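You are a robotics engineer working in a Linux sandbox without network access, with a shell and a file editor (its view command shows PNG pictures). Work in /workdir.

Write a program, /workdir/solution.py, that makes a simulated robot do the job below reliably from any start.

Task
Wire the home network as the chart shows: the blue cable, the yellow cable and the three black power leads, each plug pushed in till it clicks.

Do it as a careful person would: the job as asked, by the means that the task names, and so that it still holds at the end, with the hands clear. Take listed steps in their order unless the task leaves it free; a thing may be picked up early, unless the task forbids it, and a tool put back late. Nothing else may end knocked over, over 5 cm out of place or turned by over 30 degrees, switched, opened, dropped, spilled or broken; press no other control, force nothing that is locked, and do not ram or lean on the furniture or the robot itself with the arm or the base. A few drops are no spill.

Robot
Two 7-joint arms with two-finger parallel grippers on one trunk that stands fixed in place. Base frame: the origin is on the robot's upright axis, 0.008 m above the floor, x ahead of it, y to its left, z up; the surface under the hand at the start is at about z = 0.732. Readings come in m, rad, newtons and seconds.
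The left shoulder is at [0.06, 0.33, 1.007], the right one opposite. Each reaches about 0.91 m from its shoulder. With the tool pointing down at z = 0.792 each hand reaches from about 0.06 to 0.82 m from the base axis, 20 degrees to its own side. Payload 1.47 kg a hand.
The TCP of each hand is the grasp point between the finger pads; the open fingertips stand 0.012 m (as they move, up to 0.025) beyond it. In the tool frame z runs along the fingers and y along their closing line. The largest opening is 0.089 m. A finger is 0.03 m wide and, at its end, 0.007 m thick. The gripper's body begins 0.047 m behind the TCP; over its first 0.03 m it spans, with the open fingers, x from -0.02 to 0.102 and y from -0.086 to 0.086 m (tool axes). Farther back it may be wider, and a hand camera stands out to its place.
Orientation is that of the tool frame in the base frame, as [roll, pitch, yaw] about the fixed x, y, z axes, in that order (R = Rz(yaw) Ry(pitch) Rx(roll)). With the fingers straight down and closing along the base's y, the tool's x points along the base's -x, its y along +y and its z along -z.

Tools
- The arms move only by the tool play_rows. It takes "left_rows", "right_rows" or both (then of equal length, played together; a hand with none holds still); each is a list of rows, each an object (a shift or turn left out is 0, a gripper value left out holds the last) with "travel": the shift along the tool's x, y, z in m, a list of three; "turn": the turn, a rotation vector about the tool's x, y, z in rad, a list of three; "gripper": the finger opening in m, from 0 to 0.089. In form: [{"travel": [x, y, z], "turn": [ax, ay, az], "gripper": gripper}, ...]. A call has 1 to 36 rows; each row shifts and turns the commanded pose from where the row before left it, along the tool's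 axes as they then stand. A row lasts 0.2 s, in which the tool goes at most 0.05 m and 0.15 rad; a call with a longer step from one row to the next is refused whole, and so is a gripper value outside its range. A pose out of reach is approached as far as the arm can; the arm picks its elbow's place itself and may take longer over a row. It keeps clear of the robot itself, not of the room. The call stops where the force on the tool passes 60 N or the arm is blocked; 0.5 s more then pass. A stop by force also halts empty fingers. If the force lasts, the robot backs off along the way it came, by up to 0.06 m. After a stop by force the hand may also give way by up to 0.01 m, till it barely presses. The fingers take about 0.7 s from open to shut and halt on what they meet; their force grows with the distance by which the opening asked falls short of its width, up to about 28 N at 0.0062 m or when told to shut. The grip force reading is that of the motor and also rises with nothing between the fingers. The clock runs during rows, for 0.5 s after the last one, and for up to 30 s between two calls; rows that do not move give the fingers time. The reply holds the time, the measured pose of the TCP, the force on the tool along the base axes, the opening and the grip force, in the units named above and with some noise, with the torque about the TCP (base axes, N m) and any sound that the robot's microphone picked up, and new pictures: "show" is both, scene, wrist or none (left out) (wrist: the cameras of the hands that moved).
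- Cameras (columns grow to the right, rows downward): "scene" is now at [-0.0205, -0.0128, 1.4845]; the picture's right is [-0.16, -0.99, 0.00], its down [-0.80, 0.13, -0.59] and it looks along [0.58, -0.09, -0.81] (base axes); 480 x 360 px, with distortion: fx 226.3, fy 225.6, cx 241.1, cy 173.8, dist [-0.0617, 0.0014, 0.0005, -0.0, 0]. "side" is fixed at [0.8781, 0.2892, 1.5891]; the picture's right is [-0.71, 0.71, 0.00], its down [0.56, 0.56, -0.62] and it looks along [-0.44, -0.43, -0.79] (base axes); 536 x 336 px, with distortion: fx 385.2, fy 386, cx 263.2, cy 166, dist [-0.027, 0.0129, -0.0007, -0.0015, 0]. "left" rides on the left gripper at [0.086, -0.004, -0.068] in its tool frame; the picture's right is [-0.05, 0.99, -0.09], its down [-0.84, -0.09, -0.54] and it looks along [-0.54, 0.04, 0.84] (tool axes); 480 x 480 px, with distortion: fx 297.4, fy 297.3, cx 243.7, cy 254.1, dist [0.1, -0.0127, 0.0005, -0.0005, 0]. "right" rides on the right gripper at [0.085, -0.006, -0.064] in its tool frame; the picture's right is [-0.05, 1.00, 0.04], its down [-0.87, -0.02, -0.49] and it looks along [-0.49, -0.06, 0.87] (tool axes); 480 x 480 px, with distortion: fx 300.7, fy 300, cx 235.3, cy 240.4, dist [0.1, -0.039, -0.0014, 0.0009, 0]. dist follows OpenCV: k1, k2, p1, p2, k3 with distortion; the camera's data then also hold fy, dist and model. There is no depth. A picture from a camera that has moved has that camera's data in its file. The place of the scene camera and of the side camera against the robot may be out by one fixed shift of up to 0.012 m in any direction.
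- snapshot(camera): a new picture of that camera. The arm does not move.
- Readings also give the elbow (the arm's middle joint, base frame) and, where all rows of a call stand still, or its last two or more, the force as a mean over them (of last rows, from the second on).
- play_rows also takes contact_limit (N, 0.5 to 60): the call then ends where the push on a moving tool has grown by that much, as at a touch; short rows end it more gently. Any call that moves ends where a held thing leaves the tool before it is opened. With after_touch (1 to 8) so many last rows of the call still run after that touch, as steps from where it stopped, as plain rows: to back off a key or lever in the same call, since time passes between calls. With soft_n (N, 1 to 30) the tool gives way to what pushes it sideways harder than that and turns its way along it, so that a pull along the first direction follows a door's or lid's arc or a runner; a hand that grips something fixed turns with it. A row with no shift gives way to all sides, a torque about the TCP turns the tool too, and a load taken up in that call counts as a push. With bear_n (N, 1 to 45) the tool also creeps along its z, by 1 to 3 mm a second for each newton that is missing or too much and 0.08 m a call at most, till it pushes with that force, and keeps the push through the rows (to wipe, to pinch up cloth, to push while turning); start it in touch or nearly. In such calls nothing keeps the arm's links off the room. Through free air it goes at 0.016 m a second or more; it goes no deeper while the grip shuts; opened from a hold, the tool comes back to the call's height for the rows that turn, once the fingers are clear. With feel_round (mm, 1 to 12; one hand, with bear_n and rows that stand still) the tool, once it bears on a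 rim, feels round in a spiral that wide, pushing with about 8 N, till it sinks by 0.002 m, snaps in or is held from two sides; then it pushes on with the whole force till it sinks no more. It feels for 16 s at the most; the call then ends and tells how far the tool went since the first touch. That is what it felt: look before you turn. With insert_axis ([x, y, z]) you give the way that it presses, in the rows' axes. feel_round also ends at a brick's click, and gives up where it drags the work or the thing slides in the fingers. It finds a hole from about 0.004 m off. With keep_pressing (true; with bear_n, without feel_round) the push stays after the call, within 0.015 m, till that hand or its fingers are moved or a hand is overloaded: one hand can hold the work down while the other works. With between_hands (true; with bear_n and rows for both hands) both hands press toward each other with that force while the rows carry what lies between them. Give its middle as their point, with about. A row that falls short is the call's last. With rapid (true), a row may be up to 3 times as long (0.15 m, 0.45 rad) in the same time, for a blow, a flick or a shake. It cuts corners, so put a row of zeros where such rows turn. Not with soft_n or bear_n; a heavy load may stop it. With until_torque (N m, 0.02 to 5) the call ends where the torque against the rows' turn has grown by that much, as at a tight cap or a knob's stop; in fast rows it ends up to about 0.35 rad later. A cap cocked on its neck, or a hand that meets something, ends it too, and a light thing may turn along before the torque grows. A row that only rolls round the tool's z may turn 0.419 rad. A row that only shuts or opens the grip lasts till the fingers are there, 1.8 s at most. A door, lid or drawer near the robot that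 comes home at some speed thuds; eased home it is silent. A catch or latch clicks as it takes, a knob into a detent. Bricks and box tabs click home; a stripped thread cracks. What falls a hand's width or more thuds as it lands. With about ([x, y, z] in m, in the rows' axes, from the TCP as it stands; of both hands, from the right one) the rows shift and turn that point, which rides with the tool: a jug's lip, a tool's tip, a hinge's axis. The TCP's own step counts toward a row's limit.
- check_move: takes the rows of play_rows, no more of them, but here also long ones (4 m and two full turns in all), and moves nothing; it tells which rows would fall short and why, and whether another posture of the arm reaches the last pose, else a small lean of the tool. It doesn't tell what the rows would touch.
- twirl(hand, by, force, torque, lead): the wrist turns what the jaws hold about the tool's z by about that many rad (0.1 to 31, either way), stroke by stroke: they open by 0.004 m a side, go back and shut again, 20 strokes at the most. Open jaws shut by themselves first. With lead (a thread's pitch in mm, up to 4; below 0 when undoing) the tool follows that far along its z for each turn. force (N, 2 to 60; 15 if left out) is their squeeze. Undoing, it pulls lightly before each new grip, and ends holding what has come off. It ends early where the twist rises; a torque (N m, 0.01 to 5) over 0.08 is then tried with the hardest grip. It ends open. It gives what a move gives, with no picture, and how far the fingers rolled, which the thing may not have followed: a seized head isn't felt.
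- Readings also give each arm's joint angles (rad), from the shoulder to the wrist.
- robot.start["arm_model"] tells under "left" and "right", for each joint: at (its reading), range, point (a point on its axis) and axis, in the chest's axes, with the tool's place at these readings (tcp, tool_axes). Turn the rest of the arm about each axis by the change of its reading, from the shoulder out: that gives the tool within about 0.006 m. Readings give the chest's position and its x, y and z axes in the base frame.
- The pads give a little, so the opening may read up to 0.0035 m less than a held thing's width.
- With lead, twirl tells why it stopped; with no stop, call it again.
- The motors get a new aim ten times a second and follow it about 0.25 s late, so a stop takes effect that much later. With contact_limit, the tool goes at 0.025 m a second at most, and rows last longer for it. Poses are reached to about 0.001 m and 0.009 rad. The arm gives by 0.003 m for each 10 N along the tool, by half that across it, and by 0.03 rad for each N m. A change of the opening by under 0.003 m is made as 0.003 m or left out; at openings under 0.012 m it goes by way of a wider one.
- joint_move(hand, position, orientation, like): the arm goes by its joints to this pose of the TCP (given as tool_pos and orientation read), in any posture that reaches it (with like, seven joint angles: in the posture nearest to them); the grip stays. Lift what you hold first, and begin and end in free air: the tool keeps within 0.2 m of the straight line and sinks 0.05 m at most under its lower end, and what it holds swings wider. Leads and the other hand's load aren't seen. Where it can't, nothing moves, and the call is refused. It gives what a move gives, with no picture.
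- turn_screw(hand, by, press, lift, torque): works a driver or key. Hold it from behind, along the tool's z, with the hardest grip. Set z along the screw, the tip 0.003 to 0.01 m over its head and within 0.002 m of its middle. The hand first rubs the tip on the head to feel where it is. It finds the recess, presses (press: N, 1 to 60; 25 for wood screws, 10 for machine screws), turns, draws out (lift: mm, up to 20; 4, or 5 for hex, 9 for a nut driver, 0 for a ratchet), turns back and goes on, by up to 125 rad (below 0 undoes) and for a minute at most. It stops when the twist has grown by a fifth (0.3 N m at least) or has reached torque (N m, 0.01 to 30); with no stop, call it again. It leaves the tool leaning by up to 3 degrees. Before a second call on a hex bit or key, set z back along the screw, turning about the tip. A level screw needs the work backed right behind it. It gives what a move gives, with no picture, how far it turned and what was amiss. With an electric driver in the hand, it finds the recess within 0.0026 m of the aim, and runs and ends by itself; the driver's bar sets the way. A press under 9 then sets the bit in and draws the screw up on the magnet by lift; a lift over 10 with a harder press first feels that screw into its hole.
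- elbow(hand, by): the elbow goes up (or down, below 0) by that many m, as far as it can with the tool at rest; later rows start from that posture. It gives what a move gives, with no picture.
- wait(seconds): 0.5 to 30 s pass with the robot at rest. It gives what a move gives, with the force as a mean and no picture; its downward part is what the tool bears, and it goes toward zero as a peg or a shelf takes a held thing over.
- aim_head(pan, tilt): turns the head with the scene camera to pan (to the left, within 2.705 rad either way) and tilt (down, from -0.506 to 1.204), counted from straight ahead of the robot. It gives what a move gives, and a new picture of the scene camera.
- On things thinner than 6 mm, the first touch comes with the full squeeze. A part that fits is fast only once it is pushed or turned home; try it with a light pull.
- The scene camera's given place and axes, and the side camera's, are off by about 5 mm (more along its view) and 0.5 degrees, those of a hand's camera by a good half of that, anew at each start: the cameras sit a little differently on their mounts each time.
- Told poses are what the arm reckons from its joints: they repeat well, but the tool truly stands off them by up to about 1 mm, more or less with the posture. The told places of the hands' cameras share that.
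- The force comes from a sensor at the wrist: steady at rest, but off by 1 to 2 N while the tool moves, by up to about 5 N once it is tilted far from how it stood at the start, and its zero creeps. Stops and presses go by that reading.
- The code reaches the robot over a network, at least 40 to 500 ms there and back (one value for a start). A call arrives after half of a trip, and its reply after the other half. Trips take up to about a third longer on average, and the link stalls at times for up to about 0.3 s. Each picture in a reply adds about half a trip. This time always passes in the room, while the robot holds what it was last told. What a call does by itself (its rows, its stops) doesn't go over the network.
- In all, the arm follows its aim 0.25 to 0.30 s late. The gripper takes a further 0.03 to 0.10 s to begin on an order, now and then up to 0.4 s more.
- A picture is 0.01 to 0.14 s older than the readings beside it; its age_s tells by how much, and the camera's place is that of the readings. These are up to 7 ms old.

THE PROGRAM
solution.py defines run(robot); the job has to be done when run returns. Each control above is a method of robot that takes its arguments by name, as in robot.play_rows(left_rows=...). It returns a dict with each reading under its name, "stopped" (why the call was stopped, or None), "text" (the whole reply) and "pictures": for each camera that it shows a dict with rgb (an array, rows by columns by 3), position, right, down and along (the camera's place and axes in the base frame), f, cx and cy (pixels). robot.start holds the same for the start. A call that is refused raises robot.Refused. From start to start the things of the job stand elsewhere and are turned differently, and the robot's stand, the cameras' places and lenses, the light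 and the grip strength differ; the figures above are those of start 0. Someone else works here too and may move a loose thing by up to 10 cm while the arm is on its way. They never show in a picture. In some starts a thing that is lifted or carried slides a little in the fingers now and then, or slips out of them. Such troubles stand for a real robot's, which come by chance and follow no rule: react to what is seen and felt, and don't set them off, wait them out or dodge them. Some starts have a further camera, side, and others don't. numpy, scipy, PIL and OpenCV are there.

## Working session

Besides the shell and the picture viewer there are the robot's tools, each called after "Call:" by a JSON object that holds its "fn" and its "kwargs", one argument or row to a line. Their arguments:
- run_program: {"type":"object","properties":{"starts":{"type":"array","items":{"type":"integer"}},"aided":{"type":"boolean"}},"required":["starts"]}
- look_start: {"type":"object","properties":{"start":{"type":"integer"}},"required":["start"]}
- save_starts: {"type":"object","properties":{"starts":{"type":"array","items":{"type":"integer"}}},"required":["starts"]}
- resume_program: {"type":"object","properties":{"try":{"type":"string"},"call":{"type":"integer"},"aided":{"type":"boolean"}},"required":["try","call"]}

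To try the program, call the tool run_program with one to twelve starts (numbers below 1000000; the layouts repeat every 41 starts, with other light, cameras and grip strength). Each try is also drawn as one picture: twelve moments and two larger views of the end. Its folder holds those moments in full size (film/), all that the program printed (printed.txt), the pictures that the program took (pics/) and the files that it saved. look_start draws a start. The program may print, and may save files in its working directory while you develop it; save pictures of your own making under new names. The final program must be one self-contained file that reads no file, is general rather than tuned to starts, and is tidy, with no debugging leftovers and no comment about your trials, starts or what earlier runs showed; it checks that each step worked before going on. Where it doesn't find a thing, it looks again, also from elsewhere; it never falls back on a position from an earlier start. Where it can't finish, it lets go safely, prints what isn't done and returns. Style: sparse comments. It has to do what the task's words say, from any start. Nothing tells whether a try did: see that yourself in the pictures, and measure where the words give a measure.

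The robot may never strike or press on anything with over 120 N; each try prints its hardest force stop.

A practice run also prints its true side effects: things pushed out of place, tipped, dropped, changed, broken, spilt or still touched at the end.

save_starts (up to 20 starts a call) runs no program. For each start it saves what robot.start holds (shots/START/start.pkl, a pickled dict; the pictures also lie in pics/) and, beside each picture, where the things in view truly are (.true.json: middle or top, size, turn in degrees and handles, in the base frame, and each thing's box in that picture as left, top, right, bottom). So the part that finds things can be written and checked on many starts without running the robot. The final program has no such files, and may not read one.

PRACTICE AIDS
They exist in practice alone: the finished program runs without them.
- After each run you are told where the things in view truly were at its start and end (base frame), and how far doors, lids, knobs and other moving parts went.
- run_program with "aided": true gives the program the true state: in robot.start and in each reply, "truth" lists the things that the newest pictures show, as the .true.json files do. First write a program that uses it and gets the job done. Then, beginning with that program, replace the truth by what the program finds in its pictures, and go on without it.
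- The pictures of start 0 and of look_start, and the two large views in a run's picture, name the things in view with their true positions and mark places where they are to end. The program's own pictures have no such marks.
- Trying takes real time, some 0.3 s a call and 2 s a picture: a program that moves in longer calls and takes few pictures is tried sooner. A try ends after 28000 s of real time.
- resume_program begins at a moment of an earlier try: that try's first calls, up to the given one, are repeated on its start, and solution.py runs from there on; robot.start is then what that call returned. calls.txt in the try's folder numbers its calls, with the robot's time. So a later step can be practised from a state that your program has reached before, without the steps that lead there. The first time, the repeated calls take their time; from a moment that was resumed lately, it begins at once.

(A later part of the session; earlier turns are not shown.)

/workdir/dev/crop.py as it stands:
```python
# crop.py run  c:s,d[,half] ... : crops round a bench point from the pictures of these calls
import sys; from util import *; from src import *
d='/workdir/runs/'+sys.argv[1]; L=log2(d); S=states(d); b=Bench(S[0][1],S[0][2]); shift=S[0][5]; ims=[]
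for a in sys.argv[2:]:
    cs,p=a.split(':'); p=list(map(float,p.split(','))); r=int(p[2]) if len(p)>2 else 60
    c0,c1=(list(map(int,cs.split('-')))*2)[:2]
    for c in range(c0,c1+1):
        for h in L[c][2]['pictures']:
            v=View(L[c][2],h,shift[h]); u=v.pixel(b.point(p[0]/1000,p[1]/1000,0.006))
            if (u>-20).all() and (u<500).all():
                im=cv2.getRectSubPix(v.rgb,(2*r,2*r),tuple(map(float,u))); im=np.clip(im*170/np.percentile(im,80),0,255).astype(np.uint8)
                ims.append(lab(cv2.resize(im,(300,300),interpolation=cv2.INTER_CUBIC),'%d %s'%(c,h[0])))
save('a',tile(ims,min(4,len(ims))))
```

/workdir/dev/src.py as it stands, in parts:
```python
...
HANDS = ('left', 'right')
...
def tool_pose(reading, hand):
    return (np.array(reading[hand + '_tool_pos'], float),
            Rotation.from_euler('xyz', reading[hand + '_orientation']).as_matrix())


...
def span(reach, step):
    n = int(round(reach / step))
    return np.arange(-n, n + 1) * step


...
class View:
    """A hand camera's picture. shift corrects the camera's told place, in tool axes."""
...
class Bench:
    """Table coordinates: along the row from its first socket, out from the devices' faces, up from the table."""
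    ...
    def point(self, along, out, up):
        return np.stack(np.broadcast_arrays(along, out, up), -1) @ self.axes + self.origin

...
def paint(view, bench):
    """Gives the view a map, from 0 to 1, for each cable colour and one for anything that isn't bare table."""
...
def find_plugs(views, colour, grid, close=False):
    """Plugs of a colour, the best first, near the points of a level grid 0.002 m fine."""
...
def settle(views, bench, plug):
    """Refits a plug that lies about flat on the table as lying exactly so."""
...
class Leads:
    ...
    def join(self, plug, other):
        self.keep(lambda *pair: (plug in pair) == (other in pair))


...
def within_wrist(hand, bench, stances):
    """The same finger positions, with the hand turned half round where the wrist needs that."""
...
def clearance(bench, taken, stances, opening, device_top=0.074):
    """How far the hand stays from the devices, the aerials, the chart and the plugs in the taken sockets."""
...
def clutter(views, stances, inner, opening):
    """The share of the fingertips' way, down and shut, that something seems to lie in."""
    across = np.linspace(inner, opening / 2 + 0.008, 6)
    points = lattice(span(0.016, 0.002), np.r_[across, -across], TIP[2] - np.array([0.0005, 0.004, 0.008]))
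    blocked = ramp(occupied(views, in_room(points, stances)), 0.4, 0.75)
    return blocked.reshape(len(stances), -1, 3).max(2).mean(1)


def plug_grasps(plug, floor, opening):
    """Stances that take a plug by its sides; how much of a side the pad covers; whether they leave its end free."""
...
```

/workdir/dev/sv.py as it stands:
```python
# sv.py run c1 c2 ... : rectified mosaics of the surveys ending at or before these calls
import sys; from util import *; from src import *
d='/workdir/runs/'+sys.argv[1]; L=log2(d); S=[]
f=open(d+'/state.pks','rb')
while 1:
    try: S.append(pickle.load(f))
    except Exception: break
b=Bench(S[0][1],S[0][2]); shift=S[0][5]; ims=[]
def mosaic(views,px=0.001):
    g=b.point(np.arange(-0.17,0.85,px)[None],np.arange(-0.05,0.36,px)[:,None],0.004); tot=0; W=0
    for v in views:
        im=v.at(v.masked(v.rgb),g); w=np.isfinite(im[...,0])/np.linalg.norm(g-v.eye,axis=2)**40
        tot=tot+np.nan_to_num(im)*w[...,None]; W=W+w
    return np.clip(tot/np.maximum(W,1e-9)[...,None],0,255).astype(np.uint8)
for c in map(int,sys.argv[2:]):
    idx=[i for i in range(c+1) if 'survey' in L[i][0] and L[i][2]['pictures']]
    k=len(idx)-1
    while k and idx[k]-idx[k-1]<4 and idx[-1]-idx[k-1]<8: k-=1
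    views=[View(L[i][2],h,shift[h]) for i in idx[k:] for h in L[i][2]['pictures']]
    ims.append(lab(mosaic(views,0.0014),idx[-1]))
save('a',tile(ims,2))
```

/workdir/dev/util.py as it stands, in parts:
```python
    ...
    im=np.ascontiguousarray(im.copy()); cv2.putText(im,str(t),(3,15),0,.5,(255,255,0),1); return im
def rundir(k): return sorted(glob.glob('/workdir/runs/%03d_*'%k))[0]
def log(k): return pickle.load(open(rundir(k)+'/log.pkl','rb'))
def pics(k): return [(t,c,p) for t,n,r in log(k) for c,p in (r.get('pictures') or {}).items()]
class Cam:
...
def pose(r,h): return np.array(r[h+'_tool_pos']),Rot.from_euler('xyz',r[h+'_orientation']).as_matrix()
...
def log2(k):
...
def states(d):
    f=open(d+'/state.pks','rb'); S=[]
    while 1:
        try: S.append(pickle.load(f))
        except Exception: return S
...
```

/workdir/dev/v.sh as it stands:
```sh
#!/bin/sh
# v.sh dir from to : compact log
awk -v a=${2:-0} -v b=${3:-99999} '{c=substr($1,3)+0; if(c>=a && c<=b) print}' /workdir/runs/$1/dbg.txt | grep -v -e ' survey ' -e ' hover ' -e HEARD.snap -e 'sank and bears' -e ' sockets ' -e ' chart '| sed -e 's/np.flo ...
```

View /workdir/v/b.png

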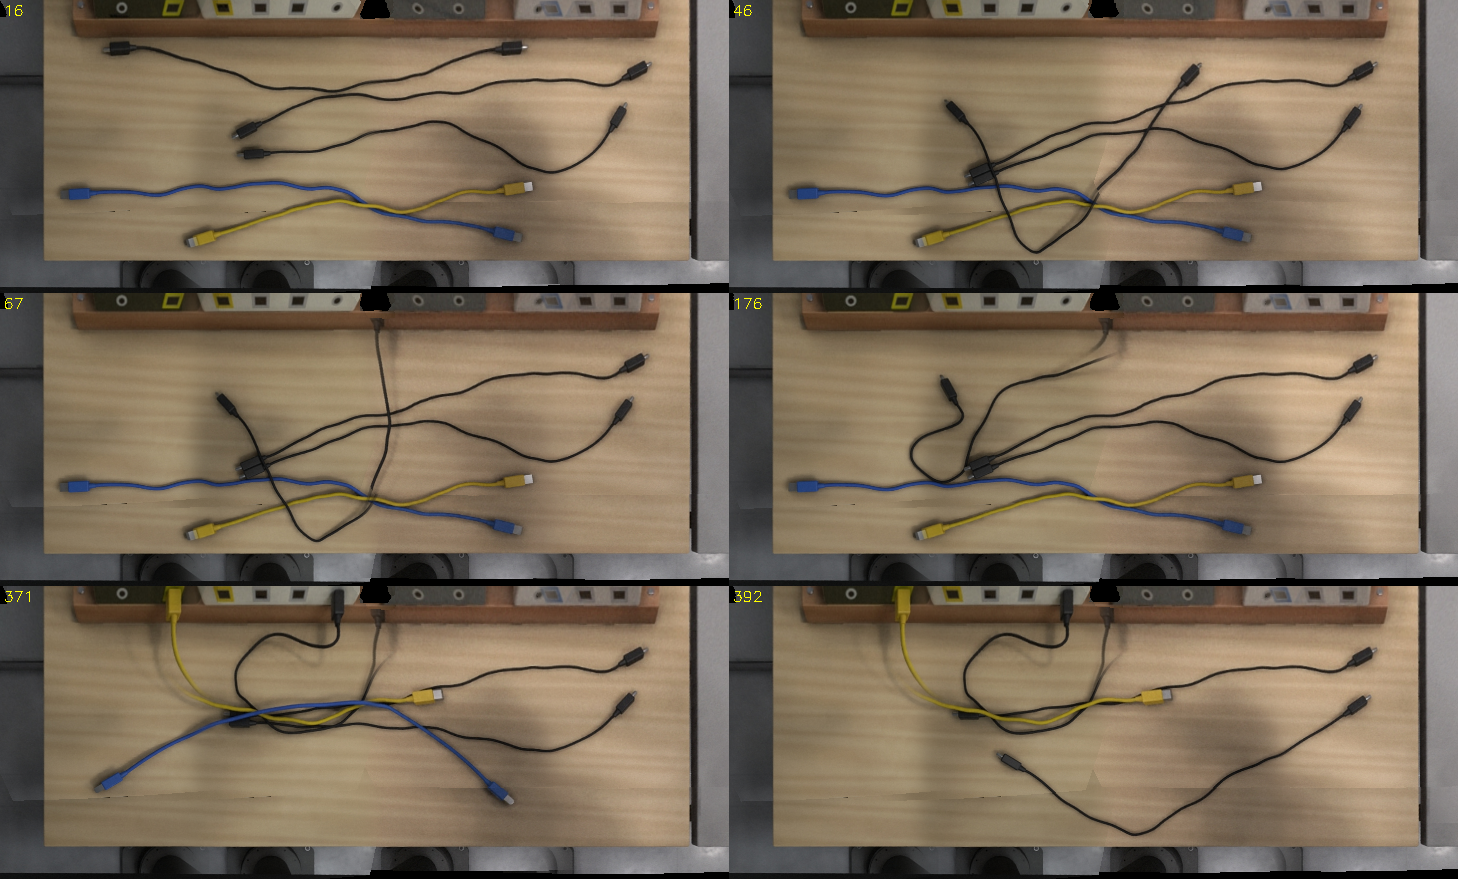

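```bash
cd /workdir/dev; sh v.sh 013_start3 464 470; sh v.sh 013_start0 66 72;  sh v.sh 013_start0 106 112; sh v.sh 013_start25 47 52;  sh v.sh 013_start25 66 70; sh v.sh 013_start25 106 112; sh v.sh 013_start10 226 236; sh v.sh 013_start25 165 186;  sh v.sh 013_start6 277 296; python3 crop.py 013_start10 227-232:260,174,45; cp ../v/a.png ../v/b.png; python3 sv.py 013_start0 168 190 331 352
```

```text
[c464 t1035] JOINT_MOVE
[c464 t1035] FETCH right a5(714,200,7,-52 m0.83) socket 9 tries 2 
[c468 t1045] inspect a5(715,199,6,-52 m0.82 e 0.1 -0.7 0.5 0 t90) raw 5.2 [-0.09 -0.03]
[c468 t1045] grasp [-0.914 0.04 0. ] cov 0.78 ready 0 blocked 0.000 gap 0.119
[c66 t172] FETCH right a2(167,123,7,73 m0.74) socket 8 tries 1 
[c70 t183] inspect a2(166,122,6,73 m0.81 e -0.3 0.7 -0.7 0 t89) raw 5.5 [-0.12 0. ]
[c70 t183] grasp [-1.958 -0.04 -0.1 ] cov 0.40 ready 0 blocked 0.004 gap 0.041
[c106 t289] FETCH left a4(52,76,7,54 m0.63) socket 5 tries 1 
[c110 t297] inspect a4(51,74,6,55 m0.69 e 0.3 -0.4 0.3 1 t90) raw 5.2 [ 0.27 -0.19]
[c110 t297] grasp [0.875 0.12 0. ] cov 0.68 ready 0 blocked 0.000 gap 0.008
[c47 t118] FETCH left a0(135,134,7,144 m0.73) socket 8 tries 1 
[c51 t126] inspect a0(135,135,6,143 m0.73 e -0.5 -0.4 -0.4 0 t89) raw 4.8 [0. 0.06]
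[c51 t126] grasp [2.53 0.04 0. ] cov 0.78 ready 0 blocked 0.003 gap 0.032
[c66 t161] FETCH left a2(51,40,7,73 m0.70) socket 5 tries 1 
[c70 t169] inspect a2(50,39,6,71 m0.81 e -1.3 -0.4 -0.4 0 t90) raw 5.2 [-0.09 -0.06]
[c70 t169] grasp [ 1.276 0.04 -0.2 ] cov 0.48 ready 0 blocked 0.000 gap 0.003
[c106 t255] FETCH left a0(83,160,7,114 m0.78) socket 8 tries 2 
[c110 t263] inspect a0(83,160,6,114 m0.72 e -1.2 0.2 -0.4 -1 t90) raw 5.0 [-0.03 0. ]
[c110 t263] grasp [2.024 0.04 0. ] cov 0.78 ready 0 blocked 0.000 gap 0.087
[c226 t578] FETCH left a0(260,174,7,37 m0.62) socket 8 tries 4 
[c230 t587] inspect a0(261,172,7,34 m0.67 e -2.0 0.2 -1.1 -2 t88) raw 7.7 [-0.09 -0.58]
[c230 t587] grasp [0.607 0.04 0. ] cov 0.92 ready 0 blocked 0.001 gap 0.073
[c234 t596] pick short 0.0005 spare 0.0047 [0.0, -0.1, 0.1]
[c165 t404] FETCH left a4(-2,132,7,148 m0.69) socket 0 tries 1 
[c169 t412] inspect a4(-3,130,6,146 m0.69 e -1.4 -0.0 -0.4 0 t90) raw 4.5 [0. 0.1]
[c169 t412] grasp [ 2.59 0.12 -0.1 ] cov 0.37 ready 1 blocked 0.003 gap 0.018
[c173 t424] pick short 0.0007 spare 0.0005 [0.1, -0.3, 0.4]
[c175 t426] width 0.0005
[c177 t438] before a4(0,30,43,0 m0.69 e -1.9 -0.2 -0.1 -1 t90)
[c179 t441] push 14 depth 3.2 [ 0.499 -1.002 -0.037 -7.61 -0.589] 0.012
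[c180 t445] push 28 depth 7.1 [ 0.699 -2.602 0.355 -28.61 3.578] 0.012
[c181 t448] push 46 depth 15.3 [ 1.199 -4.002 2.305 -42.61 3.582] 0.012
[c184 t466] FEEL depth 15.4 [ 1.099 0.298 1.377 -22.61 3.576] 0.012
[c185 t467] push 28 depth 15.4 [ 1.099 0.298 1.377 -22.61 3.576] 0.012
[c186 t468] push 46 depth 15.4 [ 1.099 0.498 1.515 -32.609 5.572] 0.012
[c277 t652] FETCH left a4(22,169,7,80 m0.71) socket 0 tries 1 
[c281 t661] inspect a4(22,169,6,84 m0.73 e -0.8 -0.2 0.5 -1 t90) raw 4.2 [0.06 0. ]
[c281 t661] grasp [1.507 0.04 0. ] cov 0.56 ready 1 blocked 0.000 gap 0.101
[c285 t671] pick short 0.0002 spare 0.0000 [0.3, 0.1, 0.0]
[c287 t673] width 0.0
[c289 t684] before a4(0,31,43,0 m0.73 e -1.0 -0.3 -0.1 0 t90)
[c291 t687] push 14 depth 4.3 [ 0.457 -1.252 5.219 -8.989 2.591] 0.012
[c292 t690] push 28 depth 8.4 [ 0.857 -1.952 -1.762 -25.989 5.591] 0.012
[c293 t694] push 46 depth 14.6 [ 1.057 -2.452 0.171 -37.989 5.592] 0.012
[c296 t708] FEEL depth 14.4 [ 1.157 0.648 1.305 -18.989 6.59 ] 0.012
```

View /workdir/v/b.png

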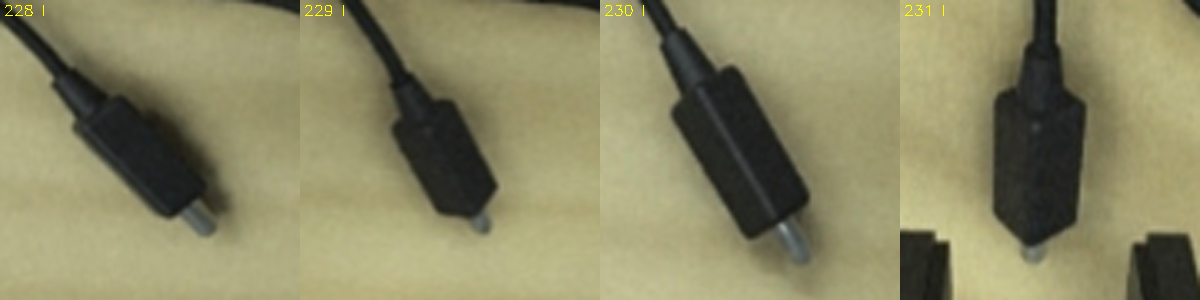

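View /workdir/v/a.png

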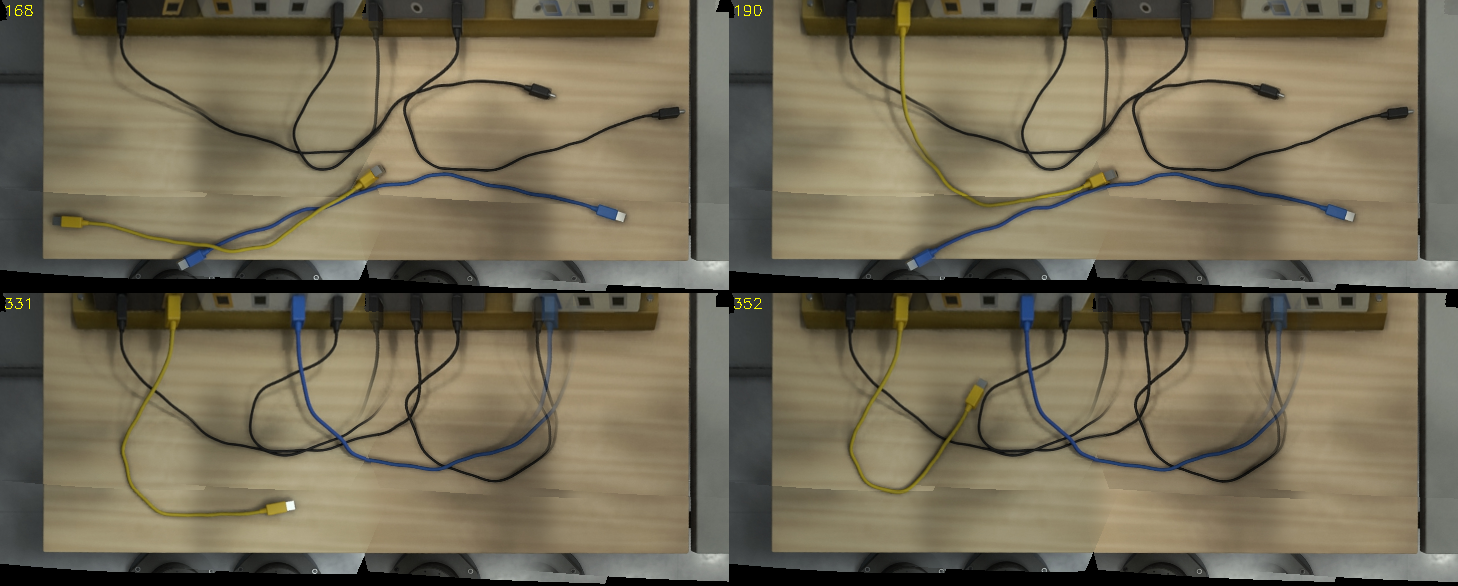

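```bash
cd /workdir/dev; cat > x7.py <<'E'
import sys
from util import *; from src import *
np.set_printoptions(precision=1,suppress=True,linewidth=200)
d='/workdir/runs/'+sys.argv[1];L=log2(d); S=states(d); b=Bench(S[0][1],S[0][2])
for a in sys.argv[2:]:
  c0,c1=map(int,a.split('-')); p0=None
  for i in range(c0,c1+1):
    e=L[i]; r=e[2]; h=[h for h in HANDS if h+'_rows' in e[3]][0]; p,R=tool_pose(r,h)
    if p0 is None: p0,R0=p,R
    print(i,e[0][-12:],'mm',(p-p0)@b.axes.T*1000,'mrad',Rotation.from_matrix(R@R0.T).as_rotvec()@b.axes.T*1000,'F',np.array(r[h+'_contact_force'])@b.axes.T,'T',np.array(r[h+'_ft_torque'])@b.axes.T*10,r[h+'_grasp_force'],r.get('heard'),(r['stopped'] or '')[11:18],len(e[3][h+'_rows']))
  print()
E
python3 x7.py 013_start25 177-181 259-262;  python3 x7.py 013_start6 289-293 331-334
cat > x8.py <<'E'
from util import *; import src; from src import *
src.dbg=lambda *a:None
np.set_printoptions(precision=3,suppress=True,linewidth=200)
for run,c,s,dd in (('013_start3',468,715,199),('013_start25',51,135,135),('013_start25',110,83,160),('013_start0',110,51,74)):
    d='/workdir/runs/'+run;L=log2(d); S=states(d); b=Bench(S[0][1],S[0][2])
    V=[paint(View(L[i][2],h,S[0][5][h]),b) for i in (c-2,c-1,c) for h in L[i][2]['pictures']]; h=V[0].hand
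    near=span(.016,.002); p=find_plugs(V,'black',b.point(s/1e3+near,dd/1e3+near[:,None],.007),True)[0]; settle(V,b,p)
    st,cov,ready=plug_grasps(p,b.table,.023); st=within_wrist(h,b,st); bl=clutter(V,st,.0085,.023); gap=clearance(b,[],st,.023)
    print(p.pose[3:]); 
    for k in np.argsort(-cov*ready)[:3]: print('  ',st[k,3:],cov[k],ready[k],bl[k],gap[k])
E
python3 x8.py
```

```text
177 arry/guarded mm [0. 0. 0.] mrad [0. 0. 0.] F [0.2 0.2 0.1] T [ 0.5 -0.3  0.2] 17.2 None  29
178 sert/guarded mm [-0.5 -4.7  0. ] mrad [-9.  -1.  -0.9] F [ 0.2 -0.2  0.1] T [ 0.  -0.2  0.2] 17.4 None  2
179 push/guarded mm [ -0.6 -11.3  -0.6] mrad [-14.    1.2  -0.1] F [ 0.5  0.3 -0.1] T [-0.6 -0.7  0.2] 17.2 None row 8 ( 9
180 push/guarded mm [ -0.7 -15.7  -2.2] mrad [-35.   -3.    0.3] F [-1.  18.4  5.6] T [-4.  -0.8  0.4] 16.9 None  14
181 push/guarded mm [ -0.9 -24.2  -3.6] mrad [-49.   -2.9   2.3] F [-0.5 27.1  6.4] T [-4.7 -1.   1. ] 16.3 None  13

259 arry/guarded mm [0. 0. 0.] mrad [0. 0. 0.] F [ 0.1 -0.5  0.1] T [-0.4 -0.3  0.1] 16.8 None  8
260 sert/guarded mm [-0.2 -5.1  1.2] mrad [ 2. -0.  0.] F [0. 0. 0.] T [0.3 0.  0.1] 16.9 None  2
261 push/guarded mm [ -0.7 -13.2   1.3] mrad [-5.  -2.2 -0.7] F [ 0.2  0.7 -0.1] T [ 0.3 -0.4  0.2] 27.8 None row 9 ( 9
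262 push/guarded mm [ -0.7 -17.2   1.5] mrad [-10.   -2.   -0.8] F [-0.7 14.9  7.7] T [-1.5 -0.7  0.4] 27.8 snap  12

289 arry/guarded mm [0. 0. 0.] mrad [0. 0. 0.] F [-0.2 -0.2 -0.3] T [-0.3  0.1  0.1] 17.6 None  19
290 sert/guarded mm [ 0.3 -5.1 -0.4] mrad [-8.  1. -0.] F [-0.1  0.1 -0.1] T [0.1 0.  0. ] 18.6 None  2
291 push/guarded mm [  0.2 -12.9  -1.2] mrad [-14.   -3.1   2.1] F [-0.1 -0.2 -0.9] T [-0.5 -0.3  0.3] 17.6 None row 8 ( 9
292 push/guarded mm [  0.  -17.4  -1.9] mrad [-31.   -6.2  -4.8] F [-1.4 17.5  1.9] T [-3.4 -0.8  0.4] 18.2 None  13
293 push/guarded mm [  0.1 -23.8  -2.4] mrad [-43.   -6.1  -2.8] F [-1.4 26.8  4.9] T [-5.6 -0.3  0.2] 18.1 None  12

331 arry/guarded mm [0. 0. 0.] mrad [0. 0. 0.] F [ 0.1 -0.2  0.1] T [-0.4 -0.3  0. ] 18.0 None  12
332 sert/guarded mm [-0.8 -5.6  1.3] mrad [-7.  11.2 -0.4] F [ 0.1 -0.2  0. ] T [-0.4 -0.3  0.1] 18.0 None  2
333 push/guarded mm [ -0.8 -15.5   0.3] mrad [-7.   5.2  1.8] F [ 0.1 -4.9 -1.8] T [0.2 0.3 0. ] 17.9 None row 9 ( 9
334 push/guarded mm [ -1.2 -17.3   0.5] mrad [-19.    5.   -5.2] F [-2.6 14.9  3.4] T [-2.4 -0.6  0.9] 17.8 snap  10

[-0.916  0.     0.   ]
   [-0.916  0.04   0.   ] 0.5611111111111111 True 0.039347004 0.12281641683636653
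   [-0.916  0.12   0.   ] 0.48333333333333334 True 0.04994165 0.1290838953509257
   [-0.916  0.04  -0.1  ] 0.45555555555555555 True 0.041128337 0.11305054205894735
[2.524 0.    0.   ]
   [2.524 0.04  0.   ] 0.5611111111111111 True 0.0017168054 0.026553454504489586
   [2.524 0.12  0.   ] 0.48333333333333334 True 0.001909128 0.02254632131492028
   [ 2.524  0.04  -0.1  ] 0.45555555555555555 True 0.0005833788 0.030576565090754106
[2.041 0.    0.   ]
   [2.041 0.04  0.   ] 0.5611111111111111 True 0.0003826113 0.083648798145658
   [2.041 0.12  0.   ] 0.48333333333333334 True 0.00090733677 0.08131229559770062
   [ 2.041  0.04  -0.1  ] 0.45555555555555555 True 0.0 0.09012631580904434
[0.848 0.    0.   ]
   [0.848 0.04  0.   ] 0.5611111111111111 True 0.0 0.009372340674917913
   [0.848 0.12  0.   ] 0.48333333333333334 True 0.0 0.012806085607611642
   [ 0.848  0.04  -0.1  ] 0.45555555555555555 True 0.0 0.015359318042303319
```

```bash
cd /workdir/dev; cat > x9.py <<'E'
import sys
from util import *; from src import *
for run in sys.argv[1:]:
    L=log2('/workdir/runs/'+run); o=[];n=0
    for i,e in enumerate(L):
        hs=[h for h in HANDS if h+'_rows' in e[3]]
        if len(hs)!=1: continue
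        h=hs[0]; r=e[2]; g=e[3][h+'_rows'][0].get('gripper')
        if 0.009<r[h+'_grip_width']<0.018 and r[h+'_grasp_force']>3: o.append(('[%g]'%(g*1000) if g is not None else '')+'%.0f'%r[h+'_grasp_force']+('s' if r['stopped'] else ''))
        elif o:
            n+=1
            if n<7: print(run,i,' '.join(o[:14]))
            o=[]
E
python3 x9.py 011_start0 011_start4 013_start25 013_start6
```

```text
011_start0 34 [0]28 28
011_start0 45 28 28 28 28 28s 28 28s
011_start0 64 [0]28 28 27 28s 28
011_start0 79 [0]27 28
011_start0 96 28 28 28 28 28 28s 28 28s 28 27 28 28
011_start0 116 [0]28 28 28 28s 28 28s
011_start4 40 [0]28 28 28 28
011_start4 55 [0]28 28
011_start4 68 28 28 28 28 28 28s 28 28s
011_start4 87 [0]28 28 28 28s 28 28s
011_start4 102 [0]28 28
011_start4 131 28 28 28 28 28 28 28 28 28 28 28 28 28 28
013_start25 42 [8]17 17 [0]17 18 17 17 17s 17 18
013_start25 61 [8]18 18 [0]18 18 18 18
013_start25 80 [8]16 16 [0]28 27 28 28
013_start25 101 [8]18 18 [0]18 18 18 18 19s 18
013_start25 120 [8]18 18 [0]18 18 18 18
013_start25 141 [8]17 17 [0]18 17 18 17 18s 18
013_start6 39 [8]17 18 [0]18 18 17 18
013_start6 60 [8]18 17 [0]18 18 18 18 18s
013_start6 185 [8]18 18 [0]18 18
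013_start6 212 18 17 17 18 17 18 17 17 18 17 18 17 18 17
013_start6 231 [8]18 18 [0]17 18 17 17
013_start6 252 [8]18 17 [0]18 18 18 18 18s 18
```

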